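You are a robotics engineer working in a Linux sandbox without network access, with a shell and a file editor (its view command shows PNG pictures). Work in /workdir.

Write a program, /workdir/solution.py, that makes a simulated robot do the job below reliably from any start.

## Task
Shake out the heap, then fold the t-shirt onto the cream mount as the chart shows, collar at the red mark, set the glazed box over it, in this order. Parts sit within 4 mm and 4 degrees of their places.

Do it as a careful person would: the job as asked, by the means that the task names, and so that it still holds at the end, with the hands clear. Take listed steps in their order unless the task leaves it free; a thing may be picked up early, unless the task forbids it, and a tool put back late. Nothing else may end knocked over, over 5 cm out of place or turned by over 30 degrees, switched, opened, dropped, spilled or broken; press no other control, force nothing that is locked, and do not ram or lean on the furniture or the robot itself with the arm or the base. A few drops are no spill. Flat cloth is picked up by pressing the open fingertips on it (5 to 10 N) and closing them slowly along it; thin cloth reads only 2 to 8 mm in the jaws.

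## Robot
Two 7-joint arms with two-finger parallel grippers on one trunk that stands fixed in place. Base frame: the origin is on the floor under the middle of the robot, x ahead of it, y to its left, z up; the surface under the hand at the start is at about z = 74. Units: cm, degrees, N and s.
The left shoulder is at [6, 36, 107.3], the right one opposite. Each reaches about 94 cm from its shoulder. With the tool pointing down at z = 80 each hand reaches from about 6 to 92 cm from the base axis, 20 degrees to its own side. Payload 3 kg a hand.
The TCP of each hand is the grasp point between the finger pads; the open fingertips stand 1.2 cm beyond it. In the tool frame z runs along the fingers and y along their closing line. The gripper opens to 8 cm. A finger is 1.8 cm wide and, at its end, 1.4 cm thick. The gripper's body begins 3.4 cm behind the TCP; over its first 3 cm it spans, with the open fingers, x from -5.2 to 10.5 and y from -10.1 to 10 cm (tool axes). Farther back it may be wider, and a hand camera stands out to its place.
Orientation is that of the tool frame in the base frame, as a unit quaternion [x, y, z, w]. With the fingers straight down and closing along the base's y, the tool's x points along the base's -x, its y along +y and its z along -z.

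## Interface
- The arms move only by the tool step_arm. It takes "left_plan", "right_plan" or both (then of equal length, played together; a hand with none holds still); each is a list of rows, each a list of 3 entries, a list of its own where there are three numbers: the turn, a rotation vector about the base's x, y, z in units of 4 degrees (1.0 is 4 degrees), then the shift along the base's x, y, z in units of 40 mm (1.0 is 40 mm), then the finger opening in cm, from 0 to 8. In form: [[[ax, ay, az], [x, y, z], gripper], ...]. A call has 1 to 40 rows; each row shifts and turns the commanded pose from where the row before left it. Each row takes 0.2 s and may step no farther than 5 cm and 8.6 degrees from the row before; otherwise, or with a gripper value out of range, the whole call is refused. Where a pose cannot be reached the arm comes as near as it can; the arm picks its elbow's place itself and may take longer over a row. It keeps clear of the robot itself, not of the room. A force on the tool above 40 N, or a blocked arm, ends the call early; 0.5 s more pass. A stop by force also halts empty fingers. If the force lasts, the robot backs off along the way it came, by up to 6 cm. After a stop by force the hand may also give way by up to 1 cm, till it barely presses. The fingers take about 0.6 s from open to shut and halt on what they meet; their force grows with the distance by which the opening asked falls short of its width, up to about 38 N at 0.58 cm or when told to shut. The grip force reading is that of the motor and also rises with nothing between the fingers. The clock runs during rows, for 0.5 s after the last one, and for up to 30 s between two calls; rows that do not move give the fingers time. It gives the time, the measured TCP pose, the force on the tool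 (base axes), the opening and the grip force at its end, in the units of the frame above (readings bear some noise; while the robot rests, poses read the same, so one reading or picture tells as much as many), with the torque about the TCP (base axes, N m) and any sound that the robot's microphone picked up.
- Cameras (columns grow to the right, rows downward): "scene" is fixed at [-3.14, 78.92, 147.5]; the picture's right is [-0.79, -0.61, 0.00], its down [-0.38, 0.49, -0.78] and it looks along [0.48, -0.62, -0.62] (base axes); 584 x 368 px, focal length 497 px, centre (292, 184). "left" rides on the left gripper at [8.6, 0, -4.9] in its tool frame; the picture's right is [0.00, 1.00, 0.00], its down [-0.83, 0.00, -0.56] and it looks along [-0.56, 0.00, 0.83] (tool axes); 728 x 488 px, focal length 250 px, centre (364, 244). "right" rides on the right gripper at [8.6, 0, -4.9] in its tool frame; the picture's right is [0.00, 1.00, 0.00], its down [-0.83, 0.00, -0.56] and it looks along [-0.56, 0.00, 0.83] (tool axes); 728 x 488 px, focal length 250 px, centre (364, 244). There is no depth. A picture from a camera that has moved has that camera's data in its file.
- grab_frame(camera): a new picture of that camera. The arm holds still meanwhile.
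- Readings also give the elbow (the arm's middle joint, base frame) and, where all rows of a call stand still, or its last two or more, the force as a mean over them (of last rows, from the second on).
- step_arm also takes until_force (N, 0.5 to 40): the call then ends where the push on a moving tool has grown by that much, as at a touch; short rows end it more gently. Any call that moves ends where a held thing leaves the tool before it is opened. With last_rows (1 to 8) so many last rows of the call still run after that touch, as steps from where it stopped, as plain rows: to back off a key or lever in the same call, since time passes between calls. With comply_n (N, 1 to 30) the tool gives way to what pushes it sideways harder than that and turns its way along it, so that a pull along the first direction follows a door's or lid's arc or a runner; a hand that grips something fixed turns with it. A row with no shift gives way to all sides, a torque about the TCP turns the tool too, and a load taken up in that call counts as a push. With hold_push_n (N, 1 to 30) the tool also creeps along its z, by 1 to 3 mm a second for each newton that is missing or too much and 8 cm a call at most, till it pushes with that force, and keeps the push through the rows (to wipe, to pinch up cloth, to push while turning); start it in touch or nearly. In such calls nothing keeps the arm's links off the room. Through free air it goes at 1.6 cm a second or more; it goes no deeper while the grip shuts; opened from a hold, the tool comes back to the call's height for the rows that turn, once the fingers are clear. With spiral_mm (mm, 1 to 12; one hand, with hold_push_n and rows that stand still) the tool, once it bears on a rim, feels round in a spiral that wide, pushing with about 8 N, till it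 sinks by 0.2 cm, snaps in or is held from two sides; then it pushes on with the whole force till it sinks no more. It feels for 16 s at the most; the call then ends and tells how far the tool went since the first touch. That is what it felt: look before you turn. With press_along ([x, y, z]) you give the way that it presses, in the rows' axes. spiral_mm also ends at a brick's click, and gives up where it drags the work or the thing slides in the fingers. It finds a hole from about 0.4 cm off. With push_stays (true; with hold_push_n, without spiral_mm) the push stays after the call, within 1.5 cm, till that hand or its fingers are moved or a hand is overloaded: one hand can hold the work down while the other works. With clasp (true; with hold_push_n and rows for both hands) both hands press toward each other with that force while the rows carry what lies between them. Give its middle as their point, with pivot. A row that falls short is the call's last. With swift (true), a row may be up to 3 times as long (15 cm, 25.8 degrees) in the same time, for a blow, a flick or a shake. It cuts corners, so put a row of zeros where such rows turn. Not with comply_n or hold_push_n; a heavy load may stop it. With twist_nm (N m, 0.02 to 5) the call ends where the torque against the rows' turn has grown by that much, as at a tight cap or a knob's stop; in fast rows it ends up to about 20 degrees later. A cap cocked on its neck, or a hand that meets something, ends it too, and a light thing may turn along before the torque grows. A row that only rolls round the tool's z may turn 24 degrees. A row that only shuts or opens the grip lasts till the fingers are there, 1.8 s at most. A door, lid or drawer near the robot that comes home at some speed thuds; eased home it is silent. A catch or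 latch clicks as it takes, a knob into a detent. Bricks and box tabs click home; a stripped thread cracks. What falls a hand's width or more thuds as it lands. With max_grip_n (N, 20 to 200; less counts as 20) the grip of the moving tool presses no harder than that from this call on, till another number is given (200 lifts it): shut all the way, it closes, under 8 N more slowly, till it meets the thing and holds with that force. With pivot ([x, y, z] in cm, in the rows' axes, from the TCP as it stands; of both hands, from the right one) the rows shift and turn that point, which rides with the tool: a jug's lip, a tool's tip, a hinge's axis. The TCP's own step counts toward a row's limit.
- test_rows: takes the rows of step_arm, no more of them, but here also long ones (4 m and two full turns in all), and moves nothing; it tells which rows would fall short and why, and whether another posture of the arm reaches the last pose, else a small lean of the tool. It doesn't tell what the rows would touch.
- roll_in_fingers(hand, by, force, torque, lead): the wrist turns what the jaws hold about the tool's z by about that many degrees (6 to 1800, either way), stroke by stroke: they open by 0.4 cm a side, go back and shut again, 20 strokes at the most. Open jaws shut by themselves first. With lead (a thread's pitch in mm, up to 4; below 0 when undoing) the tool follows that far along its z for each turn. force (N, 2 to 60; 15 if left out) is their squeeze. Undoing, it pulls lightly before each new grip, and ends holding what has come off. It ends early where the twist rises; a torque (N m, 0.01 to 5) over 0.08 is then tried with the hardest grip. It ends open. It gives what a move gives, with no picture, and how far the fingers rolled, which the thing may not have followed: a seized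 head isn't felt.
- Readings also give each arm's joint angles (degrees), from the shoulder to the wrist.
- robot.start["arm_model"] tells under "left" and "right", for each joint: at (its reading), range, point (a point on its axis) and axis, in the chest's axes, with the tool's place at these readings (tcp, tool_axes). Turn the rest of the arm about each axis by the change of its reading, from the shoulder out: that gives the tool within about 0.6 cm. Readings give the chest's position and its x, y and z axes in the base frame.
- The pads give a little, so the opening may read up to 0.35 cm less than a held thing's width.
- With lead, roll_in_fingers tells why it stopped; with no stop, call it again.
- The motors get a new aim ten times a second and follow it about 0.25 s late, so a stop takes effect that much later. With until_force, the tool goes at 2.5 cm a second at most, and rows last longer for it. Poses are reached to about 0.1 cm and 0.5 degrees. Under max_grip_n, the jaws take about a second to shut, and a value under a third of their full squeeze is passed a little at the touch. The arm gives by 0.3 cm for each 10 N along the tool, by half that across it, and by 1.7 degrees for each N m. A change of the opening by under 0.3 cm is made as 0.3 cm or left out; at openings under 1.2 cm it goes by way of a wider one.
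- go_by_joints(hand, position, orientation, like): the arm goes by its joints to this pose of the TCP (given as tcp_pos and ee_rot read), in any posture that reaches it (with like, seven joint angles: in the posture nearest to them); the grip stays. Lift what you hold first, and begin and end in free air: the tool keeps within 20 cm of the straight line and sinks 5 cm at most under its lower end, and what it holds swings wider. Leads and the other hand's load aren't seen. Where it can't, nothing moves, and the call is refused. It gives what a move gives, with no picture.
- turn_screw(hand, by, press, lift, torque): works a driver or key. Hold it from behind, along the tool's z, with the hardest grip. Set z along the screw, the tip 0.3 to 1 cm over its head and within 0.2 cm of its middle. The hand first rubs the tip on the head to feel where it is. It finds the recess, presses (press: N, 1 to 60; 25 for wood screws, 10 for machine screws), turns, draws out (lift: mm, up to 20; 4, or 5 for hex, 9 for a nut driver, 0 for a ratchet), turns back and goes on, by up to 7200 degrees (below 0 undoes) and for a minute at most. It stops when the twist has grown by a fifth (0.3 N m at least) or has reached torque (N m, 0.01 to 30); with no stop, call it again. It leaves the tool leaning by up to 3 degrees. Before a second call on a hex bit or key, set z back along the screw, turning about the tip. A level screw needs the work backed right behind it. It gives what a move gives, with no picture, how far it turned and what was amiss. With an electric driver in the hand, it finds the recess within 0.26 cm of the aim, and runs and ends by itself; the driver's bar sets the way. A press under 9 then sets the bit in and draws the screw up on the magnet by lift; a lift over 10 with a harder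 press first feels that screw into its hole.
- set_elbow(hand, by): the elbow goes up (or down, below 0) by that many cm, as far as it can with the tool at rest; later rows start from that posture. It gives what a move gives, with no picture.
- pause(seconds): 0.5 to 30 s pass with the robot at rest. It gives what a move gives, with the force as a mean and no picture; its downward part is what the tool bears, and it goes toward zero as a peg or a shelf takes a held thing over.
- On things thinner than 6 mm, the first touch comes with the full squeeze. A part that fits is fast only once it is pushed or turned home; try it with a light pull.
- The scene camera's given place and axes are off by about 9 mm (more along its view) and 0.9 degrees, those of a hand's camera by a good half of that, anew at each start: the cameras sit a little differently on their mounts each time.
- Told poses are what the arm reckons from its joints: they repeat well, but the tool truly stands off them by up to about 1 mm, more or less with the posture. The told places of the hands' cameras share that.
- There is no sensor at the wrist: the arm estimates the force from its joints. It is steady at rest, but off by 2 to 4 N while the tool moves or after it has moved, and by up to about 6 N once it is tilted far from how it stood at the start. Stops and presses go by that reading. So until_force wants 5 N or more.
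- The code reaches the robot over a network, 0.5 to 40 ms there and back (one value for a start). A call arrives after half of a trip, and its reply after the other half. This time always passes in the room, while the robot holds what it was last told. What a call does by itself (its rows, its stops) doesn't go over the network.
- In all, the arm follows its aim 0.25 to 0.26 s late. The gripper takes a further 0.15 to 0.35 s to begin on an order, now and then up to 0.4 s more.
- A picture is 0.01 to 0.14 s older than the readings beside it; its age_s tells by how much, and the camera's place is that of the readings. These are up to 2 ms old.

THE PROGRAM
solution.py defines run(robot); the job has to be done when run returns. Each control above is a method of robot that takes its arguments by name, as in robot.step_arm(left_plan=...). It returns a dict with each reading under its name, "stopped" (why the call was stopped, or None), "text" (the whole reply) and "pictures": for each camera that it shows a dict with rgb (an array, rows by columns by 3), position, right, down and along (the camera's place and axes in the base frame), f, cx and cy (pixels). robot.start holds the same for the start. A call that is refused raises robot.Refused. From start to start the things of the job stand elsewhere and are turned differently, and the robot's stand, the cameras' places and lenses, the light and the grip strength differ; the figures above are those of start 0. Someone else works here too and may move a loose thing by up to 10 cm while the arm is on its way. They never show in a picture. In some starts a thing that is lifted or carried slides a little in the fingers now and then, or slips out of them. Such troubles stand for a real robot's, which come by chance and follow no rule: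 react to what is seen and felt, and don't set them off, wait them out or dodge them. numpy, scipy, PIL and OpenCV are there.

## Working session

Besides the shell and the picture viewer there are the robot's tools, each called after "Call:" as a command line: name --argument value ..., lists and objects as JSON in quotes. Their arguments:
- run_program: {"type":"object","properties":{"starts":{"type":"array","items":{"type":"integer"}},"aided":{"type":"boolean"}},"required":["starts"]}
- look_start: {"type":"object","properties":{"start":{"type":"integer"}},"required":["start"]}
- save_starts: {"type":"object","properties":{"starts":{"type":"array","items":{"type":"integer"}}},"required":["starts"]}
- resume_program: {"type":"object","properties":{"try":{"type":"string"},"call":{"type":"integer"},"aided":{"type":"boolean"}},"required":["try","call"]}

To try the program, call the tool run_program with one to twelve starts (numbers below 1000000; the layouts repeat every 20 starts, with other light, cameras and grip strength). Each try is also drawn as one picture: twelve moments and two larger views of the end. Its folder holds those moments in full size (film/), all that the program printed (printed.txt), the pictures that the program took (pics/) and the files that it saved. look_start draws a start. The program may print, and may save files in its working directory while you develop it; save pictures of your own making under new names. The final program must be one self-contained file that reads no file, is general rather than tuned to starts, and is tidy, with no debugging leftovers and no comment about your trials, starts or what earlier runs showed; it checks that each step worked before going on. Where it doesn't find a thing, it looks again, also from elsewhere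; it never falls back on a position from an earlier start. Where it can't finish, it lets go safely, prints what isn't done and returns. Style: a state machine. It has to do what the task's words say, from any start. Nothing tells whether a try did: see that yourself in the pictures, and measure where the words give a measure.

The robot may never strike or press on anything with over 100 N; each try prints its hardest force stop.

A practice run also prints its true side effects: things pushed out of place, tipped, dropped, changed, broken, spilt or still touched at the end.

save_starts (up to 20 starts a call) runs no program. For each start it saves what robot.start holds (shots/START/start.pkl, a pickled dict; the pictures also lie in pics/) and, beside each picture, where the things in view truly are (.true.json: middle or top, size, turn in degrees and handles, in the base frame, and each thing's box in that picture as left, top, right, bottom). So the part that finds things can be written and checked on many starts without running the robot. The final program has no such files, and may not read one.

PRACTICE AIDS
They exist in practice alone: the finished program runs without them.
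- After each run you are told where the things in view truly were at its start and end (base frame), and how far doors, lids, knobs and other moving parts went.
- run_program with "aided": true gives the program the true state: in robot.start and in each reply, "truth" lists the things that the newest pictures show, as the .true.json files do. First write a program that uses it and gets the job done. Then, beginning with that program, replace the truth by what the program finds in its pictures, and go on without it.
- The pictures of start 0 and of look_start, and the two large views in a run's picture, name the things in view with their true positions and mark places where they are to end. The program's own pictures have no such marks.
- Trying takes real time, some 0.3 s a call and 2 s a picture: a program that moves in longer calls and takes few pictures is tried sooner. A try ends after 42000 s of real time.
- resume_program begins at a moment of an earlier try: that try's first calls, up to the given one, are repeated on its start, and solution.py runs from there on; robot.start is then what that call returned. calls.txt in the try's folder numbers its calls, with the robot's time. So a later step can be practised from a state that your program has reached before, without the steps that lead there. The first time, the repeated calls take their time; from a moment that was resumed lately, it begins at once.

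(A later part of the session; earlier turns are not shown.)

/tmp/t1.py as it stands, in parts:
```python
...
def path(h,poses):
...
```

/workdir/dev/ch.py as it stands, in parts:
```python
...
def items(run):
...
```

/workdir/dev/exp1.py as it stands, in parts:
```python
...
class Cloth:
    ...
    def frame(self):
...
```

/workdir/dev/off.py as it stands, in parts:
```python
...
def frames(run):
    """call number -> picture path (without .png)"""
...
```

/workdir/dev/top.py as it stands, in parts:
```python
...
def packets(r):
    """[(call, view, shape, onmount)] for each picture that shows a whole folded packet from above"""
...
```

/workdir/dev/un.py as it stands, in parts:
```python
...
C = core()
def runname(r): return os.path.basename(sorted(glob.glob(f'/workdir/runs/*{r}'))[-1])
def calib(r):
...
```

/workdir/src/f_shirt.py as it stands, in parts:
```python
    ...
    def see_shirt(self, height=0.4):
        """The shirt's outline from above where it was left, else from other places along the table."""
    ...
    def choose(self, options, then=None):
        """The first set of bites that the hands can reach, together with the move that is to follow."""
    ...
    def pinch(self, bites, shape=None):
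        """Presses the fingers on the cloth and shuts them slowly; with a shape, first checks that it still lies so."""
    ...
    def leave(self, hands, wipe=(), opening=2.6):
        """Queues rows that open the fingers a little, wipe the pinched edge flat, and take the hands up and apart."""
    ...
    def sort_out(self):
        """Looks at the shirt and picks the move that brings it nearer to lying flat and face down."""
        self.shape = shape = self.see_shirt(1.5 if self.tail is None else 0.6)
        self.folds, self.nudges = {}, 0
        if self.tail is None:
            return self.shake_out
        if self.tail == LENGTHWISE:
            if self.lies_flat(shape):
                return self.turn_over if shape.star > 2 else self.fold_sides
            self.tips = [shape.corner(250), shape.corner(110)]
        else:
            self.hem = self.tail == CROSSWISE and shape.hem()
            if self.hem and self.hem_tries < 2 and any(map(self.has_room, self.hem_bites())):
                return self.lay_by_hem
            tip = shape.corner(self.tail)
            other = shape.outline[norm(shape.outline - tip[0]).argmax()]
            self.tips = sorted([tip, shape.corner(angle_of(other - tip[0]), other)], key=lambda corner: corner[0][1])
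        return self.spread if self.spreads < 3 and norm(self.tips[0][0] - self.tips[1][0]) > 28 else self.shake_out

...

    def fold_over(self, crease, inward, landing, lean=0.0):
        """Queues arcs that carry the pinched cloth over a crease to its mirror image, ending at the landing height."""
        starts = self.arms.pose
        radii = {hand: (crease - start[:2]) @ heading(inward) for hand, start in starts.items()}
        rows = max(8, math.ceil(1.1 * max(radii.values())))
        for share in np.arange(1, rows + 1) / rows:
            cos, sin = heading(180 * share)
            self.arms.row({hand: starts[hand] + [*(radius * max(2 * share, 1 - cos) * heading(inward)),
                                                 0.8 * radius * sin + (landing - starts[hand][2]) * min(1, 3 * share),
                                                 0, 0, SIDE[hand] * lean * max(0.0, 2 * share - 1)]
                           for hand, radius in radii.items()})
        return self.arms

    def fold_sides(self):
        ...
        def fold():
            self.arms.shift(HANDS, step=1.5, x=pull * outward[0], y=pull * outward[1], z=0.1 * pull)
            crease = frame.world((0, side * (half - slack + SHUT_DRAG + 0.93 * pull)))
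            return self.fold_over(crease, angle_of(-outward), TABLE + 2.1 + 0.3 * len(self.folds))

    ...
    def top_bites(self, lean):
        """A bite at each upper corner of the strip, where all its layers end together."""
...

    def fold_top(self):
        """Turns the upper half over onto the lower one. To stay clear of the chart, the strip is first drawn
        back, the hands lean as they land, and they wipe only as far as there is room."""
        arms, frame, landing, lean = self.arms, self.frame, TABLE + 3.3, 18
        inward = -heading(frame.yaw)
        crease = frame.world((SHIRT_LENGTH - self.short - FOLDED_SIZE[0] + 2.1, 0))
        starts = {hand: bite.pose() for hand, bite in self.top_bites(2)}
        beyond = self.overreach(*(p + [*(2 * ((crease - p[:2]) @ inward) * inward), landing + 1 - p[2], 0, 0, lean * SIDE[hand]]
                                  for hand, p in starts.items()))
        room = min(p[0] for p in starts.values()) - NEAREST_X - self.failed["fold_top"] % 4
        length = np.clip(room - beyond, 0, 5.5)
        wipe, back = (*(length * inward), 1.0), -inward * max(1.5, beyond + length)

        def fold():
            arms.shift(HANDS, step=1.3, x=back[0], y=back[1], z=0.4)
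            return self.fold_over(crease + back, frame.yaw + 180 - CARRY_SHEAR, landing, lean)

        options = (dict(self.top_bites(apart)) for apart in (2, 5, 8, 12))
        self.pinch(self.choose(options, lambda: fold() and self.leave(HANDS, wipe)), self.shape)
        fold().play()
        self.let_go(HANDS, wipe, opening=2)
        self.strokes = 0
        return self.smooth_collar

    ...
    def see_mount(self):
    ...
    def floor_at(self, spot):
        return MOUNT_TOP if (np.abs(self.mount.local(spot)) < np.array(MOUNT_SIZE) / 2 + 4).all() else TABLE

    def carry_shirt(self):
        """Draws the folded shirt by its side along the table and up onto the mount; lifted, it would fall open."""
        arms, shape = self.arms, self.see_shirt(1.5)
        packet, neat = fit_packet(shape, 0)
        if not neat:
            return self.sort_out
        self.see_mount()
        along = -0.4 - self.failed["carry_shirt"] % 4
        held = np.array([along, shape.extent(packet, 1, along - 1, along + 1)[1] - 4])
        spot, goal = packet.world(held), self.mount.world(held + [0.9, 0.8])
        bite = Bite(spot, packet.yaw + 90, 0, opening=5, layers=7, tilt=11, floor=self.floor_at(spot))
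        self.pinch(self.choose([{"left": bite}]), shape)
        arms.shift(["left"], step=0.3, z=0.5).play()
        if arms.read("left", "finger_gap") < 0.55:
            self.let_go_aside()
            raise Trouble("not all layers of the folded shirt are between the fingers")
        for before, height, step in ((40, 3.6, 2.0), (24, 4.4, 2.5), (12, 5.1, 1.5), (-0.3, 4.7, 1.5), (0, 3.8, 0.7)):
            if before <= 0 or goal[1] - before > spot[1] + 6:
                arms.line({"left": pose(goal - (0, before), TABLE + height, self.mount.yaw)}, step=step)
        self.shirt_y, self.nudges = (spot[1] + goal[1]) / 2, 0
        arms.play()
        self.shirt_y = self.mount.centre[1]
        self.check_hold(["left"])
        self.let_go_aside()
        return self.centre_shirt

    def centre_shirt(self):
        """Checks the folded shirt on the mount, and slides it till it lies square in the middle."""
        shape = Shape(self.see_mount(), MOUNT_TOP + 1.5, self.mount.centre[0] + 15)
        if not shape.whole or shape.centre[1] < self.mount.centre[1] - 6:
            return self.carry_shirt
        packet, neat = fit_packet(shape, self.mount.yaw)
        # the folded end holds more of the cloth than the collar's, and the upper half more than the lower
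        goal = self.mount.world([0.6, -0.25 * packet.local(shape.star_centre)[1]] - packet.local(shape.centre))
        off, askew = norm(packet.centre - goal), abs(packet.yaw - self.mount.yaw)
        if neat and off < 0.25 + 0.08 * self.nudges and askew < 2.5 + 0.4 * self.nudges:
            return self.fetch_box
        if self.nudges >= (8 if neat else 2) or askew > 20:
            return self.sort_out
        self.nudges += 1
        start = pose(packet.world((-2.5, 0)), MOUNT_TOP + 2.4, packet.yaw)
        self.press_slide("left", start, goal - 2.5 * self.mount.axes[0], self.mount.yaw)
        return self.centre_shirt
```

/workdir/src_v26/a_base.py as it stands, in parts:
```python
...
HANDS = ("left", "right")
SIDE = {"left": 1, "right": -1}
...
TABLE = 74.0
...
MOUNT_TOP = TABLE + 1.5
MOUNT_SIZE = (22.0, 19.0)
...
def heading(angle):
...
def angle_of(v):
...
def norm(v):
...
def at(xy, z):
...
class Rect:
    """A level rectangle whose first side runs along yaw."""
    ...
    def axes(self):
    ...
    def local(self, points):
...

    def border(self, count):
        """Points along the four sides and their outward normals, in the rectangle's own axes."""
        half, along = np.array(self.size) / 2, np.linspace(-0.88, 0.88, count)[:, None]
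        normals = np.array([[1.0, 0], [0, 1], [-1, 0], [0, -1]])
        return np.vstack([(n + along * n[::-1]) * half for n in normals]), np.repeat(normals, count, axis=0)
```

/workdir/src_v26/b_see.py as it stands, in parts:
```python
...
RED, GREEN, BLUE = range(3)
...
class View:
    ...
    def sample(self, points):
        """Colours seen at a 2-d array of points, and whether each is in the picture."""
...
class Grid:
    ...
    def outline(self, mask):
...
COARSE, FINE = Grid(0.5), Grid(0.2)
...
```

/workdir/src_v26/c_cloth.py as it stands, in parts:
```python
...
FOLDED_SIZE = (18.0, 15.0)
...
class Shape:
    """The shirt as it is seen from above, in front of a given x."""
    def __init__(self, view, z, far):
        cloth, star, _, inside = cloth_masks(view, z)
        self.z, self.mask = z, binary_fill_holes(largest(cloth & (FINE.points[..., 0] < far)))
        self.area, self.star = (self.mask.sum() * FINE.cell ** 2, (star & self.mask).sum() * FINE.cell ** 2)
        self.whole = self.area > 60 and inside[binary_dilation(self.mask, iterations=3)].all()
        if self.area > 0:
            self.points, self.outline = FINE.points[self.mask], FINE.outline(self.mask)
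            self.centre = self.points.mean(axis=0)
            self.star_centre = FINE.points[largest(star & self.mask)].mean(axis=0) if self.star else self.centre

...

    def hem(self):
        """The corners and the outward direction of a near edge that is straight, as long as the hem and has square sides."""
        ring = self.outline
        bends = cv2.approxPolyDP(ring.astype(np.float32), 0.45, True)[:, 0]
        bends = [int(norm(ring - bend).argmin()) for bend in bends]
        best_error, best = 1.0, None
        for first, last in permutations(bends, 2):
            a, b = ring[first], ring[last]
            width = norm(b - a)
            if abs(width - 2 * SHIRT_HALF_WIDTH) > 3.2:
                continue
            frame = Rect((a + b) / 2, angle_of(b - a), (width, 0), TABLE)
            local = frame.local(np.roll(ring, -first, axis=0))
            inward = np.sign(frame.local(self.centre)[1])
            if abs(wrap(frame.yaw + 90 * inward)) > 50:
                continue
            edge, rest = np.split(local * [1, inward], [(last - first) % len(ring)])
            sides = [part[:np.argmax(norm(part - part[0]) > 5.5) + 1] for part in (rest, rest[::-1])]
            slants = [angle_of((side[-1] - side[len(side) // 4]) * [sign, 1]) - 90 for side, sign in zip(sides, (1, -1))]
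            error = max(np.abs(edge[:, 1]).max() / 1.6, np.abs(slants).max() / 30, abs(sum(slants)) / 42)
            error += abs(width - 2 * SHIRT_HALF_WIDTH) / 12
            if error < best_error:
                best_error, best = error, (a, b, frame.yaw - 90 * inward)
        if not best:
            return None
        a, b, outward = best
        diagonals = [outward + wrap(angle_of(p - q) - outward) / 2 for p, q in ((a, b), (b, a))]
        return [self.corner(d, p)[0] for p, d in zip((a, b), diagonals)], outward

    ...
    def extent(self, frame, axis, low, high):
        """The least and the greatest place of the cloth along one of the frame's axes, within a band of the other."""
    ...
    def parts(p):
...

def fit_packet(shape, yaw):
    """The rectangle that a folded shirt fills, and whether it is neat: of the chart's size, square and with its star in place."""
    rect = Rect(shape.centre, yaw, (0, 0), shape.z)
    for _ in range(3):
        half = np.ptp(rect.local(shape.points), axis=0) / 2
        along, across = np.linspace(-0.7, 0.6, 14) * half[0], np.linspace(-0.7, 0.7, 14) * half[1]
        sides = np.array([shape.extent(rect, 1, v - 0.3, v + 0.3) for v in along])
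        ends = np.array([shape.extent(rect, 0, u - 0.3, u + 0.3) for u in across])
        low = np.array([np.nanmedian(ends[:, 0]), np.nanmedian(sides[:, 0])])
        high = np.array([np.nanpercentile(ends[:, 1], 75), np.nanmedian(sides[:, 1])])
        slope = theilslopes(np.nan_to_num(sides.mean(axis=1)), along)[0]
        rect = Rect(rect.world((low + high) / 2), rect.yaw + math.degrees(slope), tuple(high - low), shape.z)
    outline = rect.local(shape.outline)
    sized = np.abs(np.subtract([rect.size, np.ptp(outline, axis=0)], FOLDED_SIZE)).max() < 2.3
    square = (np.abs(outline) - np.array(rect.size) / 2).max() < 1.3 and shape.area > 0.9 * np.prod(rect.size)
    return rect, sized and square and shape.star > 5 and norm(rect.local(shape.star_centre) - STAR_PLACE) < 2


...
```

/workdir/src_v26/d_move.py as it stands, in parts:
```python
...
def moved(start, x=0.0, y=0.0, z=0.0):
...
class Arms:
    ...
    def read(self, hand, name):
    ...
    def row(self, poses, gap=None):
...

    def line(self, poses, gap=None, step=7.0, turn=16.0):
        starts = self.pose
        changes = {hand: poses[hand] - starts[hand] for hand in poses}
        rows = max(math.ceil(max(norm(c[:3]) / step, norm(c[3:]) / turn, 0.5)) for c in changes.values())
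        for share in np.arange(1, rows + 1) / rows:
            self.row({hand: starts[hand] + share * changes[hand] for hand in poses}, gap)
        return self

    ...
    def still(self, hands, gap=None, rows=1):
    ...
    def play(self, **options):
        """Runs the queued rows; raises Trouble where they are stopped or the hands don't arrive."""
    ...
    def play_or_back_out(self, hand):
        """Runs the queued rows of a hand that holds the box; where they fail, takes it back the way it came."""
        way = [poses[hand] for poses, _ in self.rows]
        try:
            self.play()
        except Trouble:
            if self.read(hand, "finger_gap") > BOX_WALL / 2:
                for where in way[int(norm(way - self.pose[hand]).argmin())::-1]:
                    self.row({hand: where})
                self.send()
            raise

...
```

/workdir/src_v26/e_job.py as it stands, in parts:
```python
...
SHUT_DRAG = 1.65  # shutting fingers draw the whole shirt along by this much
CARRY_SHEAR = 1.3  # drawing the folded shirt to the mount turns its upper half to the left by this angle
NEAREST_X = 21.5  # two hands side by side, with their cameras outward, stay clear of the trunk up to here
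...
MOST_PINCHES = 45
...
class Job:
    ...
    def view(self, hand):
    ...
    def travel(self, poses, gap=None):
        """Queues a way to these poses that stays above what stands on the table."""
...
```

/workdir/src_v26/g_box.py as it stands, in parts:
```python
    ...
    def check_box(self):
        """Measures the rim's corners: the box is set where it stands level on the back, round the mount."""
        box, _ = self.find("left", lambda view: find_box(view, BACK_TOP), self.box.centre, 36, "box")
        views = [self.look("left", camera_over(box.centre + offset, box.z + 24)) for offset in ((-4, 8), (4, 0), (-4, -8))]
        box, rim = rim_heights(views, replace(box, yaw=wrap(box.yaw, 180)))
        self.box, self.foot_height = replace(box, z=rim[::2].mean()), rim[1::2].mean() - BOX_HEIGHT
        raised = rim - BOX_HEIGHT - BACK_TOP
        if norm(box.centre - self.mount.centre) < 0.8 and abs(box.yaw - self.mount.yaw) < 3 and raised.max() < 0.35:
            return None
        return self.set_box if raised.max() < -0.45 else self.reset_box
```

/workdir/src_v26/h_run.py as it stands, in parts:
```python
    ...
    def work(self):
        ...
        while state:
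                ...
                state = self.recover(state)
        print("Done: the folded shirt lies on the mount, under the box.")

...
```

View /workdir/pics/t.png

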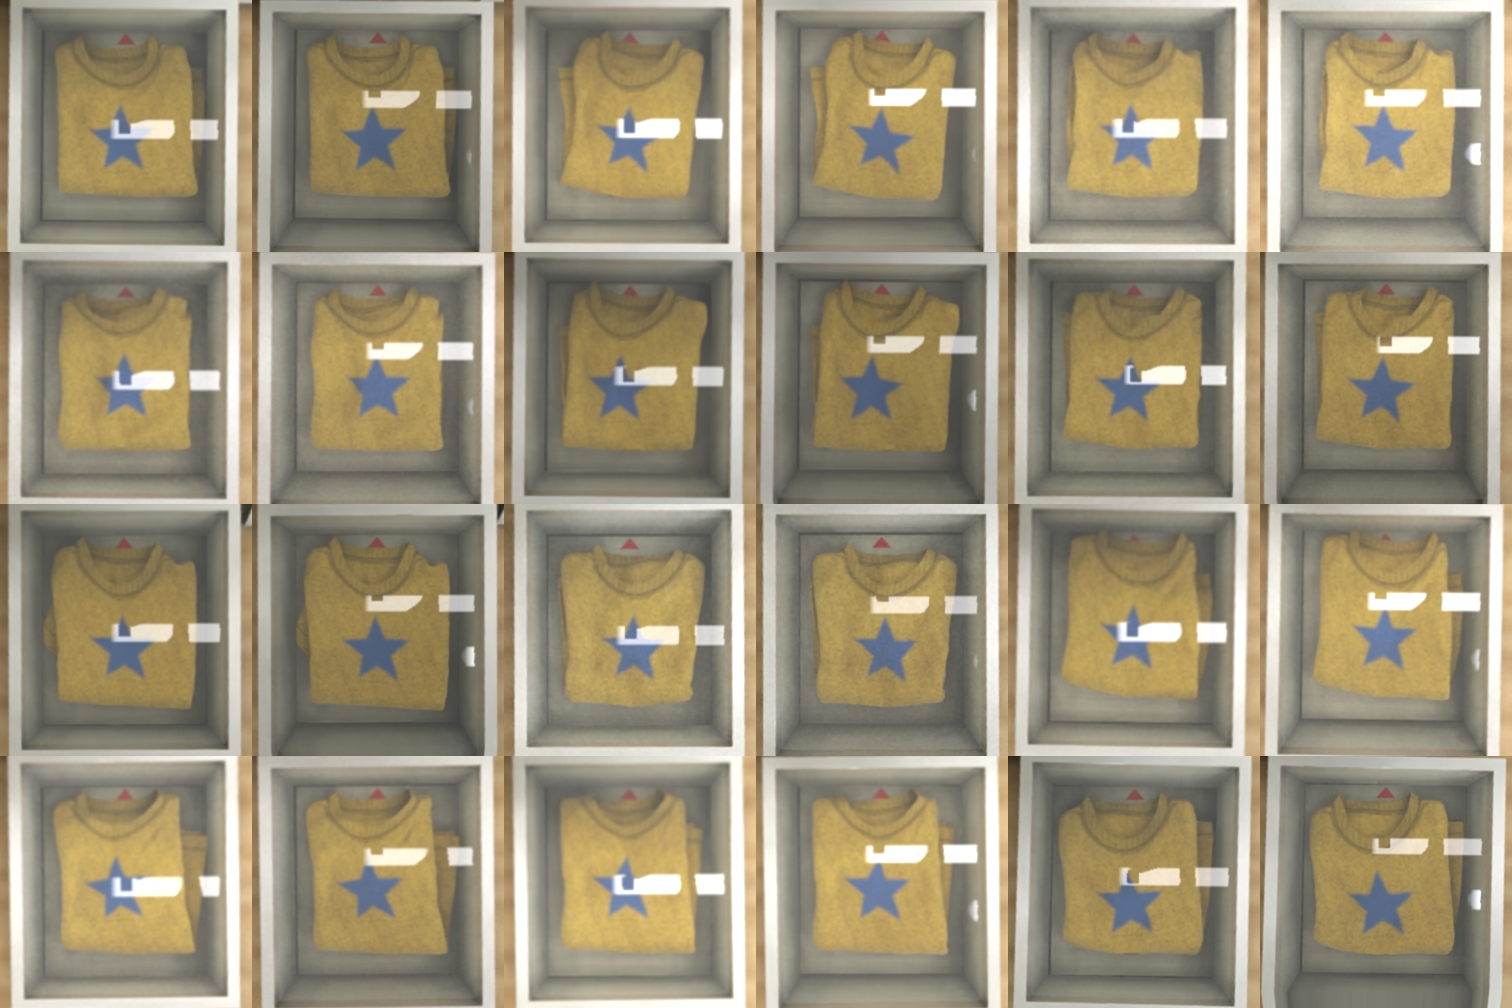

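```bash
cd /workdir; for r in runs/02[345]*; do echo -n "$(basename $r):$(ls $r/pics 2>/dev/null | wc -l) "; done; df -h /workdir | tail -1; du -sh runs; cat dev/mock.py | head -150
```

```text
023_start0:0 023_start2:0 024_start900:0 024_start901:0 024_start902:0 024_start903:0 024_start904:0 024_start905:0 024_start907:0 024_start915:0 024_start916:0 024_start917:0 024_start919:0 024_start927:0 025_start1006:102 025_start1007:96 025_start1008:112 025_start1009:110 025_start1010:100 025_start1011:140 025_start1012:100 025_start1013:110 025_start1014:110 025_start1017:106 025_start1018:260 025_start1019:100 /dev/vda        252G  2.6G   79G   4% /
1017M	runs
"""Offline stand-in: kinematic hands, a PBD shirt, a painted world. For logic checks only."""
import sys, os, pickle, json, math, time
import numpy as np, cv2
from PIL import Image
from scipy.spatial import Delaunay
from scipy.spatial.transform import Rotation as Rot
from off import truth as load_truth
H = ('left', 'right'); SH = {'left': np.array([6, 36, 107.3]), 'right': np.array([6, -36, 107.3])}
HALF = [(0, 0), (12.3, 0), (12.3, 9), (11.8, 18.5), (14.4, 16.8), (19.2, 22.6), (12.3, 29), (4.2, 33), (0, 32)]
OUT = np.array(HALF + [(-u, v) for u, v in HALF[-2:0:-1]], np.float32)
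def inside(poly, p): return cv2.pointPolygonTest(poly, (float(p[0]), float(p[1])), True)

class Cloth:
    def __init__(self):
        pts = []
        for a, b in zip(OUT, np.roll(OUT, -1, 0)):
            n = max(1, round(np.linalg.norm(b - a) / 2)); pts += [a + (b - a) * k / n for k in range(n)]
        pts += [(u + (j % 2), v) for j, v in enumerate(np.arange(1.8, 33, 1.75)) for u in np.arange(-20, 20, 2.0) if inside(OUT, (u + (j % 2), v)) > 1.1]
        self.uv = np.array(pts, float)
        self.tri = np.array([t for t in Delaunay(self.uv).simplices if inside(OUT, self.uv[t].mean(0)) > 0.05])
        E = {}
        for t in self.tri:
            for k in range(3): E.setdefault(tuple(sorted((t[k], t[(k + 1) % 3]))), []).append(t[(k + 2) % 3])
        self.groups = self.colour(list(E)); self.bend = np.array([v for v in E.values() if len(v) == 2])
        self.bl = np.linalg.norm(self.uv[self.bend[:, 0]] - self.uv[self.bend[:, 1]], axis=1)
        self.x = np.c_[self.uv, np.full(len(self.uv), 74.1)]; self.v = np.zeros_like(self.x); self.air = np.zeros(len(self.x)); self.pins = {}; self.awake = 0; self.t = 0
        near = lambda p: int(np.linalg.norm(self.uv - p, axis=1).argmin())
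        self.marks = [near(p) for p in ((-12.3, 0), (12.3, 0), (-19.2, 22.6), (19.2, 22.6), (0, 32))]
    def colour(self, E):
        G = []
        for e in E:
            for g, used in G:
                if e[0] not in used and e[1] not in used: g.append(e); used |= set(e); break
            else: G.append(([e], set(e)))
        return [(np.array(g)[:, 0], np.array(g)[:, 1], np.linalg.norm(self.uv[np.array(g)[:, 0]] - self.uv[np.array(g)[:, 1]], axis=1)) for g, _ in G]
    def step(self, dt, frames, floor):
        self.t += dt
        x0 = self.x; x = x0 + (self.v * 0.97 + [0, 0, -981 * dt]) * dt; fz = floor(x0) + 0.1
        push = np.zeros(len(x))
        for it in range(3):
            d = x[self.bend[:, 1]] - x[self.bend[:, 0]]; L = np.sqrt((d * d).sum(1)) + 1e-6; c = d * (0.03 * (1 - self.bl / L))[:, None]
            np.add.at(x, self.bend[:, 0], c); np.add.at(x, self.bend[:, 1], -c)
            for a, b, l in self.groups:
                d = x[b] - x[a]; k = 1 - l / (np.sqrt((d * d).sum(1)) + 1e-6); c = d * (np.where(k > 0, 0.5, 0.2) * k)[:, None]; x[a] += c; x[b] -= c
            for h, (idx, off, tether) in self.pins.items():
                p, R = frames[h]; d = x - p; L = np.sqrt((d * d).sum(1)) + 1e-6; x = p + d * np.minimum(1, tether / L)[:, None]; x[idx] = p + off @ R.T
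            pen = np.maximum(fz - x[:, 2], 0); push += pen; x[:, 2] += pen
            d = x[:, :2] - x0[:, :2]; L = np.sqrt((d * d).sum(1)) + 1e-9; x[:, :2] -= d * np.minimum(1, 0.8 * pen / L)[:, None]
        self.v = (x - x0) / dt; self.x = x; self.air[x[:, 2] > fz + 0.8] = self.t
    def pinch(self, h, p, R, width):
        l = (self.x - p) @ R
        idx = np.where((abs(l[:, 0]) < 1.4) & (abs(l[:, 1]) < width / 2 + 1.0) & (l[:, 2] > -1.5) & (l[:, 2] < 2.2))[0]
        if not len(idx): return 0
        off = l[idx] * [1, 0.1, 0] + np.c_[np.zeros((len(idx), 2)), np.minimum(1.0, abs(l[idx, 1]) - width / 2 + 1.0)]
        self.pins[h] = (idx, off, np.linalg.norm(self.uv[:, None] - self.uv[idx], axis=2).min(1) * 1.02 + 1.6); return min(0.3 + 0.05 * len(idx), 1.0)

class Mock:
    class Refused(Exception): pass
    def __init__(self, s, out=None, flat=None):
        self.start = pickle.load(open(f'/workdir/shots/{s % 20}/start.pkl', 'rb')); self.rng = rng = np.random.default_rng(s); self.out = out
        T = load_truth(s); self.m = m = np.array(T['cream mount']['centre']); self.t = 0.0; self.calls = 0; self.awake_t = 0
        self.chart = np.array(T['folding chart']['centre'] if 'folding chart' in T else m + [26, -35, 12])[:2]
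        b = T.get('glazed box') or {'centre': m + [0, -63, 0], 'yaw': 20}
        self.box = [np.array([*b['centre'][:2], 74.0]), Rot.from_euler('z', b['yaw'] + 90, degrees=True)]; self.held = None
        self.p = {h: np.array(self.start[h + '_tcp_pos']) for h in H}; self.r = {h: Rot.from_quat(self.start[h + '_ee_rot']) for h in H}
        self.g = {h: 8.0 for h in H}; self.wide = dict(self.g); self.thick = {h: 0 for h in H}; self.said = set()
        self.c = c = Cloth()
        if flat is not None: c.x = flat(c.uv, m); return
        R = Rot.random(random_state=s).as_matrix(); p0 = m + [1, -33, 35]; i = rng.integers(len(c.x)); c.x = (c.x - c.x[i]) @ R.T + p0
        c.pins['x'] = (np.array([i]), np.zeros((1, 3)), np.linalg.norm(c.uv - c.uv[i], axis=1))
        for k in range(400):
            if k == 340: c.pins.clear()
            f = max(0, k - 120) / 220
            c.step(0.01, {'x': (p0 + [5 * math.cos(9 * f), 5 * math.sin(9 * f), -33 * min(f, 1)], np.eye(3))}, self.floor)
        c.x[:, :2] += m[:2] + [1, -33] - c.x[:, :2].mean(0)
    def floor(self, x):
        d = abs(x[:, :2] - self.m[:2])
        return np.where((d < [11, 9.5]).all(1), 75.5, np.where((x[:, 0] < self.m[0] - 21) & (x[:, 2] < 73) | (x[:, 0] < self.m[0] - 21.5), 40, 74.0))
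    def truth(self):
        c = self.c; b = self.box; k = c.x[c.marks].round(1).tolist()
        return [{'name': 'cream mount', 'centre': self.m.tolist(), 'yaw': -90}, {'name': 'folding chart', 'centre': [*self.chart, 87.3], 'yaw': -90},
                {'name': 'glazed box', 'centre': (b[0] + b[1].apply([0, 0, 3.5])).round(2).tolist(), 'yaw': round(b[1].as_euler('ZXY', degrees=True)[0] - 90, 1), 'tilt': 0},
                {'name': 'baby t-shirt', 'centre': c.x.mean(0).round(1).tolist(), 'own_corners': k[:4], 'neck': k[4], 'lies_open': 0, 'top_z': round(c.x[:, 2].max(), 1)}]
    def state(self, text=''):
        d = {'stopped': None, 'text': text, 'time': self.t, 'pictures': {}}
        for h in H:
            d.update({h + '_tcp_pos': self.p[h].round(2).tolist(), h + '_ee_rot': self.r[h].as_quat().tolist(), h + '_contact_force': [0, 0, 0], h + '_moment': [0, 0, 0],
                      h + '_finger_gap': max(self.g[h], self.thick[h]), h + '_finger_force': 0, h + '_joint angles': [0] * 7, h + '_elbow': (SH[h] + [5, 8 if h == 'left' else -8, 30]).tolist()})
        return d
    def warn(self, kind, *a):
        if (kind, self.calls) not in self.said: self.said.add((kind, self.calls)); print('      MOCK', self.calls, kind, *a)
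    def body(self, h, p, r):
        loc = [(x, y, z) for x in (-5.2, 3, 10.5) for y in (-10, -5, 0, 5, 10) for z in (-3.4, -6.4) if abs(y) < 6 or x < 4] + [(5.5 * math.cos(a), 5.5 * math.sin(a), z) for a in np.arange(8) * 0.785 for z in (-12, -20, -27)]
        return p + r.apply(loc)
    def problems(self, P, R):
        out = []
        for h in H:
            F = np.linalg.norm(P[h] - R[h].apply([0, 0, 20.7]) - SH[h])
            if F > 78: out.append(f'{h} out of reach {P[h].round(0)}')
        if np.linalg.norm((P['left'] + R['left'].apply([0, 0, -20.7]) - P['right'] - R['right'].apply([0, 0, -20.7]))) < 11: out.append('wrists meet')
        for h, o in (H, H[::-1]):
            l = R[o].inv().apply(self.body(h, P[h], R[h]) - P[o])
            if ((l[:, 0] > -5.2) & (l[:, 0] < np.where(abs(l[:, 1]) < 5, 10.5, 3.5)) & (abs(l[:, 1]) < 10) & (l[:, 2] < -3) & (l[:, 2] > -11)).any(): out.append(f'hands meet {P[h].round(0)} {P[o].round(0)}'); break
        return out
    def check(self):
        for t in self.problems(self.p, self.r): self.warn(t.split('[')[0], t)
        for h in H:
            B = np.vstack([self.body(h, self.p[h], self.r[h]), self.p[h] + self.r[h].apply([[0, y * (self.g[h] / 2 + 1.4), 1.1] for y in (-1, 1)])]); d = B[:, :2] - self.chart; where = self.p[h].round(1)
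            if ((abs(d[:, 1]) < 21) & (abs(d[:, 0]) < 9.65 * (100.5 - B[:, 2]) / 26.5)).any(): self.warn(h + ' hits chart', where)
            if (B[:, 2] < 73.7).any() or (B[:, 0] > self.m[0] + 41).any(): self.warn(h + ' hits table/wall', where)
            l = self.box[1].inv().apply(B[:-2] - self.box[0])
            if ((abs(l[:, :2]) < [12.4, 10.9]).all(1) & (l[:, 2] < 7) & (l[:, 2] > 0)).any(): self.warn(h + ' hits box', where)
            if self.held and self.held[0] == h:
                F = np.linalg.norm(self.p[h] - self.r[h].apply([0, 0, 20.7]) - SH[h])
                if F < 38: self.warn(h + ' elbow folds with box', where, round(F, 1))
                C = self.box[0] + self.box[1].apply([(x, y, 0) for x in np.linspace(-12.4, 12.4, 7) for y in np.linspace(-10.9, 10.9, 7)])
                if ((abs(C[:, :2] - self.chart) < [9.65, 21]).all(1)).any(): self.warn('box hits chart', self.box[0].round(1))
    def parse(self, plans, swift):
        assert plans and len({len(p) for p in plans.values()}) == 1 and 1 <= len(next(iter(plans.values()))) <= 40
        for p in plans.values():
            json.dumps(p)
            for a, s, g in p:
                k = 3 if swift else 1
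                assert np.linalg.norm(a) * 4 <= 8.6 * k and np.linalg.norm(s) * 4 <= 5 * k and 0 <= g <= 8, (a, s, g)
    def test_rows(self, left_plan=None, right_plan=None):
        P, R, bad = dict(self.p), dict(self.r), []
        for i in range(len(left_plan or right_plan)):
            for h, p in zip(H, (left_plan, right_plan)):
                if p: P[h] = P[h] + 4 * np.array(p[i][1]); R[h] = Rot.from_rotvec(4 * np.array(p[i][0]), degrees=True) * R[h]
            bad += self.problems(P, R)
        return {'text': f'rows would fall short {bad[0]}' if bad else 'every row is in reach', 'stopped': None}
    def advance(self, seconds, P0=None, R0=None):
        c = self.c; n = round(seconds / 0.01); self.t += seconds
        if c.pins: c.awake = 0.8
        if c.awake <= 0: return
        self.awake_t += seconds; c.awake -= seconds; P0 = P0 or self.p; R0 = R0 or self.r
        M = {h: (Rot.from_rotvec(np.outer(np.arange(1, n + 1) / n, (self.r[h] * R0[h].inv()).as_rotvec())) * R0[h]).as_matrix() for h in c.pins}
        for k in range(n): c.step(0.01, {h: (P0[h] + (self.p[h] - P0[h]) * (k + 1) / n, M[h][k]) for h in c.pins}, self.floor)
    def step_arm(self, left_plan=None, right_plan=None, swift=False, hold_push_n=None, **kw):
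        plans = {h: p for h, p in zip(H, (left_plan, right_plan)) if p}; self.parse(plans, swift); self.calls += 1
        assert not (swift and hold_push_n)
        if hold_push_n:
            for h in plans: self.p[h] = self.p[h] + self.r[h].apply([0, 0, self.p[h][2] - self.floor(self.p[h][None])[0] - 1.25]); self.t += 2
        for i in range(len(next(iter(plans.values())))):
            P0, R0 = dict(self.p), dict(self.r)
            for h, p in plans.items():
                a, s, g = p[i]; self.p[h] = self.p[h] + 4 * np.array(s); self.r[h] = Rot.from_rotvec(4 * np.array(a), degrees=True) * self.r[h]
                if g >= self.g[h] or self.p[h][2] > 79 and g > 0: self.wide[h] = g if g > 0 else self.wide[h]
                if g == 0 and self.g[h] > 0:
                    l = self.box[1].inv().apply(self.p[h] - self.box[0]); e = (abs(l[:2]) - [11.8, 10.3])
```

```bash
cd /workdir; python3 - <<'E'
import re
def sub(path, old, new, count=1):
    s = open(path).read()
    assert s.count(old) >= 1, (path, old)
    assert count != 1 or s.count(old) == 1, (path, old, s.count(old))
    open(path, 'w').write(s.replace(old, new))

# motion
sub('src/d_move.py', '''    def line(self, poses, gap=None, step=7.0, turn=16.0):''', '''    def follow(self, way):
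        for poses in way:
            self.row(poses)
        return self

    def line(self, poses, gap=None, step=7.0, turn=16.0):''')
sub('src/d_move.py', '''                    self.row({hand: where})
''', '''                    self.line({hand: where})
''')

# cloth
sub('src/c_cloth.py', '''        if self.area > 0:
            self.points, self.outline = FINE.points[self.mask], FINE.outline(self.mask)
            self.centre = self.points.mean(axis=0)
''', '''        self.points = FINE.points[self.mask]
        if self.area > 0:
            self.centre, self.outline = self.points.mean(axis=0), FINE.outline(self.mask)
''')
sub('src/c_cloth.py', '''    def hem(self):''', '''    def stays_on(self, mount, view):
        """Whether a view of the mount shows the shirt in this shape, also where glass pales it and gleams hide parts."""
        colours, _ = view.sample(at(FINE.points, self.z))
        cloth = mount.holds(FINE.points) & (colours[..., RED] > 1.5 * colours[..., BLUE])
        astray = cloth & ~binary_dilation(self.mask, iterations=5)
        return astray.sum() < 0.02 * self.mask.sum() and cloth.sum() > 0.6 * self.mask.sum()

    def hem(self):''')
sub('src/a_base.py', '''    def border(self, count):''', '''    def holds(self, points, margin=0.0):
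        return (np.abs(self.local(points)) < np.array(self.size) / 2 + margin).all(axis=-1)

    def border(self, count):''')
sub('src/f_shirt.py', '''        return MOUNT_TOP if (np.abs(self.mount.local(spot)) < np.array(MOUNT_SIZE) / 2 + 4).all() else TABLE''',
'''        return MOUNT_TOP if self.mount.holds(spot, margin=4) else TABLE''')

# folding
sub('src/f_shirt.py', '''    def fold_over(self, crease, inward, landing, lean=0.0):
        """Queues arcs that carry the pinched cloth over a crease to its mirror image, ending at the landing height."""
        starts = self.arms.pose
        radii = {hand: (crease - start[:2]) @ heading(inward) for hand, start in starts.items()}
        rows = max(8, math.ceil(1.1 * max(radii.values())))
        for share in np.arange(1, rows + 1) / rows:
            cos, sin = heading(180 * share)
            self.arms.row({hand: starts[hand] + [*(radius * max(2 * share, 1 - cos) * heading(inward)),
                                                 0.8 * radius * sin + (landing - starts[hand][2]) * min(1, 3 * share),
                                                 0, 0, SIDE[hand] * lean * max(0.0, 2 * share - 1)]
                           for hand, radius in radii.items()})
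        return self.arms
''', '''    def arcs(self, crease, inward, landing, lean=0.0):
        """The way that carries the pinched cloth over a crease to its mirror image, ending at the landing height."""
        starts, way = self.arms.pose, []
        radii = {hand: (crease - start[:2]) @ inward for hand, start in starts.items()}
        rows = max(8, math.ceil(1.1 * max(radii.values())))
        for share in np.arange(1, rows + 1) / rows:
            cos, sin = heading(180 * share)
            way.append({hand: starts[hand] + [*(radius * max(2 * share, 1 - cos) * inward),
                                              0.8 * radius * sin + (landing - starts[hand][2]) * min(1, 3 * share),
                                              0, 0, SIDE[hand] * lean * max(0.0, 2 * share - 1)]
                        for hand, radius in radii.items()})
        return way
''')
sub('src/f_shirt.py', '''            return self.fold_over(crease, angle_of(-outward), TABLE + 2.1 + 0.3 * len(self.folds))''',
'''            return self.arms.follow(self.arcs(crease, -outward, TABLE + 2.1 + 0.3 * len(self.folds)))''')
sub('src/f_shirt.py', '''    def fold_top(self):
        """Turns the upper half over onto the lower one. To stay clear of the chart, the strip is first drawn
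        back, the hands lean as they land, and they wipe only as far as there is room."""
''', '''    def way_to_hem(self, frame, landings):
        """The shift across that brings the hands' landing over the strip's lower end; each camera sees the edge on its side."""
        left, right = (Shape(self.view(hand), TABLE + 0.5, self.far + 2).extent(frame, 1, 2, 5)[hand == "right"] for hand in HANDS)
        off = (left + right) / 2 - frame.local((landings["left"] + landings["right"]) / 2)[1]
        return frame.axes[1] * (CARRY_SHEAR + (off if abs(right - left - FOLDED_SIZE[1]) < 2.5 and abs(off) < 3 else 0.0))

    def fold_top(self):
        """Turns the upper half over onto the lower one, with a look at that on the way, as it shifts.

        To stay clear of the chart, the strip is first drawn back, the hands lean as they land, and
        they wipe only as far as there is room.
        """
''')
sub('src/f_shirt.py', '''            return self.fold_over(crease + back, frame.yaw + 180 - CARRY_SHEAR, landing, lean)

        options = (dict(self.top_bites(apart)) for apart in (2, 5, 8, 12))
        self.pinch(self.choose(options, lambda: fold() and self.leave(HANDS, wipe)), self.shape)
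        fold().play()
''', '''            return self.arcs(crease + back, inward, landing, lean)

        options = (dict(self.top_bites(apart)) for apart in (2, 5, 8, 12))
        self.pinch(self.choose(options, lambda: arms.follow(fold()) and self.leave(HANDS, wipe)), self.shape)
        way = fold()
        arms.follow(way[:-4]).still(HANDS).play()
        aside = self.way_to_hem(replace(frame, centre=frame.centre + back), way[-1])
        arms.follow({hand: moved(p, *aside) for hand, p in poses.items()} for poses in way[-5:]).play()
''')
sub('src/e_job.py', '''CARRY_SHEAR = 1.3  # drawing the folded shirt to the mount turns its upper half to the left by this angle''',
'''CARRY_SHEAR = 0.7  # drawing the folded shirt to the mount shifts its collar to the left by this much''')

# neatness and later checks
sub('src/c_cloth.py', '''def fit_packet(shape, yaw):
    """The rectangle that a folded shirt fills, and whether it is neat: of the chart's size, square and with its star in place."""''',
'''def fit_packet(shape, yaw, widest=FOLDED_SIZE[1] + 2.3):
    """The rectangle that a folded shirt fills, and whether it is neat: of the chart's size, square and with its star in place."""''')
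sub('src/c_cloth.py', '''FOLDED_SIZE)).max() < 2.3
''', '''FOLDED_SIZE)).max() < 2.3 and np.ptp(outline[:, 1]) < widest
''')
sub('src/f_shirt.py', '''        shape = Shape(self.see_mount(), MOUNT_TOP + 1.5, self.mount.centre[0] + 15)
''', '''        self.shape = shape = Shape(self.see_mount(), MOUNT_TOP + 1.5, self.mount.centre[0] + 15)
''')
sub('src/f_shirt.py', '''        packet, neat = fit_packet(shape, self.mount.yaw)
''', '''        packet, neat = fit_packet(shape, self.mount.yaw, FOLDED_SIZE[1] + (1.5 if self.pinches < MOST_PINCHES - 18 else 2.3))
''')
sub('src/f_shirt.py', '''        self.shape = shape = self.see_shirt(1.5 if self.tail is None else 0.6)
''', '''        if self.box.centre[0] < self.bay[0]:
            return self.park_box
        self.shape = shape = self.see_shirt(1.5 if self.tail is None else 0.6)
''')
sub('src/g_box.py', '''        self.see_mount()
        self.travel({"right"''', '''        view = self.see_mount()
        if not self.shape.stays_on(self.mount, view):
            return self.centre_shirt
        self.travel({"right"''')
sub('src/g_box.py', '''        if norm(box.centre - self.mount.centre) < 0.8 and abs(box.yaw - self.mount.yaw) < 3 and raised.max() < 0.35:
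            return None
        return self.set_box if raised.max() < -0.45 else self.reset_box
''', '''        off = norm(box.centre - self.mount.centre)
        if off < 0.8 and abs(box.yaw - self.mount.yaw) < 3 and raised.max() < 0.35:
            self.shirt_stayed = any(self.shape.stays_on(self.mount, view) for view in views)
            return None
        return self.set_box if off > 25 or raised.max() < -0.45 else self.reset_box
''')
sub('src/h_run.py', '''        print("Done: the folded shirt lies on the mount, under the box.")''',
'''        print("Done: the folded shirt lies on the mount, under the box." if self.shirt_stayed else
              "Not done: the box is set, but the shirt has shifted under it.")''')
E
cd dev; cat > glass.py <<'E'
import sys; sys.path.insert(0,'/workdir/dev')
from top import *
from scipy.ndimage import binary_dilation
for r in sys.argv[1:]:
    F = frames(runname(r)); m = calib(r)['left'][2]; mount = C.Rect(m[0], m[1], C.MOUNT_SIZE, C.MOUNT_TOP)
    P = packets(r); on=[p for p in P if p[3]]
    if not on: continue
    s = on[-1][2]; line = r
    for c in [on[-1][0]] + sorted(F)[-3:]:
        v = view(r, c); col, _ = v.sample(C.at(C.FINE.points, s.z)); w = col[...,0]/col[...,2]; h = mount.holds(C.FINE.points)
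        near = binary_dilation(s.mask, iterations=5); cloth = h & (w > 1.5)
        line += ' | %s in%.2f out%.2f a%.3f c%.2f' % ('TF'[not s.stays_on(mount, v)], np.percentile(w[s.mask], 25), np.percentile(w[h & ~near], 97), (cloth & ~near).sum()/s.mask.sum(), cloth.sum()/s.mask.sum())
    print(line, flush=True)
E
timeout 570 python3 glass.py 1020 1021 1022 1023 1024 1025 1027 1033 1035 1036 1038 1039 1006 1007 1008 1009 1010 1011 1012 1014 1017 1019
```

```text
1020 | F in2.89 out1.73 a0.060 c1.03 | T in1.54 out1.16 a0.001 c0.79 | T in1.67 out1.15 a0.003 c0.85 | T in1.51 out1.16 a0.000 c0.77
1021 | F in2.86 out1.70 a0.057 c1.03 | T in1.59 out1.17 a0.000 c0.82 | T in1.74 out1.17 a0.000 c0.88 | T in1.56 out1.18 a0.000 c0.82
1022 | F in2.84 out1.67 a0.065 c1.03 | T in1.55 out1.17 a0.000 c0.80 | T in1.66 out1.16 a0.000 c0.85 | T in1.55 out1.17 a0.000 c0.79
1023 | F in2.82 out1.66 a0.063 c1.03 | T in1.53 out1.17 a0.000 c0.80 | T in1.71 out1.17 a0.002 c0.88 | T in1.56 out1.17 a0.000 c0.82
1024 | F in2.89 out1.71 a0.050 c1.03 | T in1.56 out1.15 a0.000 c0.83 | T in1.72 out1.15 a0.000 c0.88 | T in1.57 out1.16 a0.000 c0.81
1025 | F in2.85 out1.67 a0.060 c1.03 | T in1.58 out1.16 a0.000 c0.80 | T in1.74 out1.16 a0.001 c0.87 | T in1.57 out1.17 a0.000 c0.83
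1027 | F in2.88 out1.72 a0.050 c1.02 | T in1.60 out1.14 a0.000 c0.87 | T in1.73 out1.14 a0.000 c0.91 | T in1.56 out1.15 a0.000 c0.85
1033 | F in2.76 out1.73 a0.064 c1.03 | T in1.59 out1.14 a0.002 c0.82 | T in1.71 out1.14 a0.004 c0.86 | T in1.61 out1.14 a0.001 c0.84
1035 | F in2.82 out1.66 a0.051 c1.03 | T in1.57 out1.23 a0.005 c0.82 | T in1.68 out1.45 a0.011 c0.88 | T in1.51 out1.22 a0.000 c0.79
1036 | F in2.86 out1.73 a0.052 c1.03 | T in1.54 out1.17 a0.000 c0.78 | T in1.69 out1.17 a0.001 c0.87 | T in1.57 out1.17 a0.000 c0.83
1038 | F in2.88 out1.73 a0.059 c1.04 | T in1.56 out1.17 a0.000 c0.79 | T in1.73 out1.17 a0.001 c0.86 | T in1.54 out1.18 a0.000 c0.82
1039 | F in2.84 out1.72 a0.058 c1.02 | T in1.56 out1.14 a0.000 c0.81 | T in1.66 out1.14 a0.001 c0.86 | T in1.52 out1.15 a0.000 c0.78
1006 | F in2.86 out1.68 a0.051 c1.02 | T in1.59 out1.16 a0.000 c0.83 | T in1.77 out1.16 a0.000 c0.89 | T in1.58 out1.17 a0.000 c0.82
1007 | F in2.92 out1.74 a0.069 c1.04 | T in1.54 out1.14 a0.000 c0.78 | T in1.69 out1.14 a0.000 c0.86 | T in1.54 out1.15 a0.000 c0.81
1008 | F in2.82 out1.74 a0.081 c1.05 | T in1.57 out1.14 a0.000 c0.81 | T in1.69 out1.15 a0.001 c0.86 | T in1.54 out1.15 a0.000 c0.80
1009 | F in2.84 out1.74 a0.064 c1.03 | T in1.54 out1.15 a0.001 c0.78 | T in1.68 out1.16 a0.003 c0.85 | T in1.55 out1.16 a0.000 c0.82
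1010 | F in2.85 out1.75 a0.062 c1.03 | T in1.58 out1.18 a0.000 c0.81 | T in1.72 out1.18 a0.001 c0.86 | T in1.57 out1.18 a0.000 c0.81
1011 | F in2.83 out1.67 a0.065 c1.04 | T in1.64 out1.19 a0.002 c0.83 | T in1.76 out1.18 a0.005 c0.87 | T in1.61 out1.19 a0.001 c0.85
1012 | F in2.84 out1.66 a0.049 c1.02 | T in1.59 out1.17 a0.000 c0.82 | T in1.73 out1.17 a0.002 c0.87 | T in1.56 out1.18 a0.000 c0.81
1014 | F in2.79 out1.70 a0.056 c1.02 | T in1.58 out1.15 a0.001 c0.81 | T in1.71 out1.15 a0.004 c0.88 | T in1.59 out1.16 a0.001 c0.84
1017 | F in2.86 out1.74 a0.040 c1.02 | T in1.62 out1.16 a0.000 c0.82 | T in1.74 out1.16 a0.001 c0.87 | T in1.56 out1.16 a0.000 c0.82
1019 | F in2.89 out1.72 a0.051 c1.03 | T in1.57 out1.17 a0.000 c0.81 | T in1.71 out1.17 a0.000 c0.86 | T in1.51 out1.18 a0.000 c0.77
```

```bash
cd /workdir; python3 - <<'E'
def sub(path, old, new):
    s = open(path).read(); assert s.count(old) == 1, (path, old, s.count(old)); open(path, 'w').write(s.replace(old, new))
sub('src/c_cloth.py', '''        cloth = mount.holds(FINE.points) & (colours[..., RED] > 1.5 * colours[..., BLUE])
        astray = cloth & ~binary_dilation(self.mask, iterations=5)
        return astray.sum() < 0.02 * self.mask.sum() and cloth.sum() > 0.6 * self.mask.sum()
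''', '''        warmth, bare = colours[..., RED] / colours[..., BLUE], mount.holds(FINE.points) & ~binary_dilation(self.mask, iterations=5)
        cloth = warmth > (np.median(warmth[self.mask]) + np.median(warmth[bare])) / 2
        return cloth[bare].mean() < 0.07 and cloth[self.mask].mean() > 0.7
''')
E
cd dev; cat > glass.py <<'E'
import sys; sys.path.insert(0,'/workdir/dev')
from top import *
from scipy.ndimage import binary_dilation
import copy
for r in sys.argv[1:]:
    F = frames(runname(r)); m = calib(r)['left'][2]; mount = C.Rect(m[0], m[1], C.MOUNT_SIZE, C.MOUNT_TOP)
    P = packets(r); on=[p for p in P if p[3]]
    if not on: continue
    s = on[-1][2]; line = r
    for c in [on[-1][0]] + sorted(F)[-3:]:
        v = view(r, c); col, _ = v.sample(C.at(C.FINE.points, s.z)); w = col[...,0]/col[...,2]; h = mount.holds(C.FINE.points)
        bare = h & ~binary_dilation(s.mask, iterations=5); cloth = w > (np.median(w[s.mask]) + np.median(w[bare]))/2
        sh = ''
        for d in ((0,10),(0,-10),(10,0),(-10,0),(0,40)):
            t = copy.copy(s); t.mask = np.roll(s.mask, d, (0,1)); sh += 'TF'[not t.stays_on(mount, v)]
        line += ' | %s %.3f %.2f %s' % ('TF'[not s.stays_on(mount, v)], cloth[bare].mean(), cloth[s.mask].mean(), sh)
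    print(line, flush=True)
E
timeout 570 python3 glass.py 1020 1021 1023 1027 1033 1035 1036 1039 1007 1008 1011 1019
```

```text
1020 | T 0.004 0.90 FFFFF | T 0.002 0.79 FFFFF | T 0.006 0.83 FFFFF | T 0.000 0.80 TFFFF
1021 | T 0.000 0.90 FFFFF | T 0.000 0.81 FFFFF | T 0.001 0.85 FFFFF | T 0.000 0.85 FFFTF
1023 | T 0.002 0.89 FFFFF | T 0.000 0.78 FFFFF | T 0.003 0.85 FFFFF | T 0.000 0.83 FFFTF
1027 | T 0.000 0.91 FFFFF | T 0.000 0.82 FFFFF | T 0.000 0.85 FFFFF | T 0.000 0.83 FFFFF
1033 | T 0.009 0.90 FFFFF | T 0.005 0.81 FFFFF | T 0.010 0.85 FFFFF | T 0.004 0.85 FFFFF
1035 | T 0.002 0.91 FFFFF | T 0.012 0.79 FFFFF | T 0.022 0.81 FFFFF | T 0.004 0.79 FFFFF
1036 | T 0.000 0.90 FFFFF | T 0.000 0.79 FFFFF | T 0.002 0.85 FFFFF | T 0.000 0.83 FFFFF
1039 | T 0.003 0.90 FFFFF | T 0.000 0.83 FFFFF | T 0.003 0.84 FFFFF | T 0.001 0.83 FFFFF
1007 | T 0.000 0.89 FFFFF | T 0.000 0.80 FFFFF | T 0.000 0.84 FFFFF | T 0.000 0.83 FFFFF
1008 | T 0.002 0.90 FFFFF | T 0.000 0.81 FFFFF | T 0.003 0.84 FFFFF | T 0.000 0.82 FFFTF
1011 | T 0.007 0.90 FFFFF | T 0.004 0.81 FFFFF | T 0.007 0.85 FFFFF | T 0.002 0.84 FFFTF
1019 | T 0.001 0.91 FFFFF | T 0.000 0.81 FFFFF | T 0.000 0.84 FFFFF | T 0.000 0.81 FFFFF
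```

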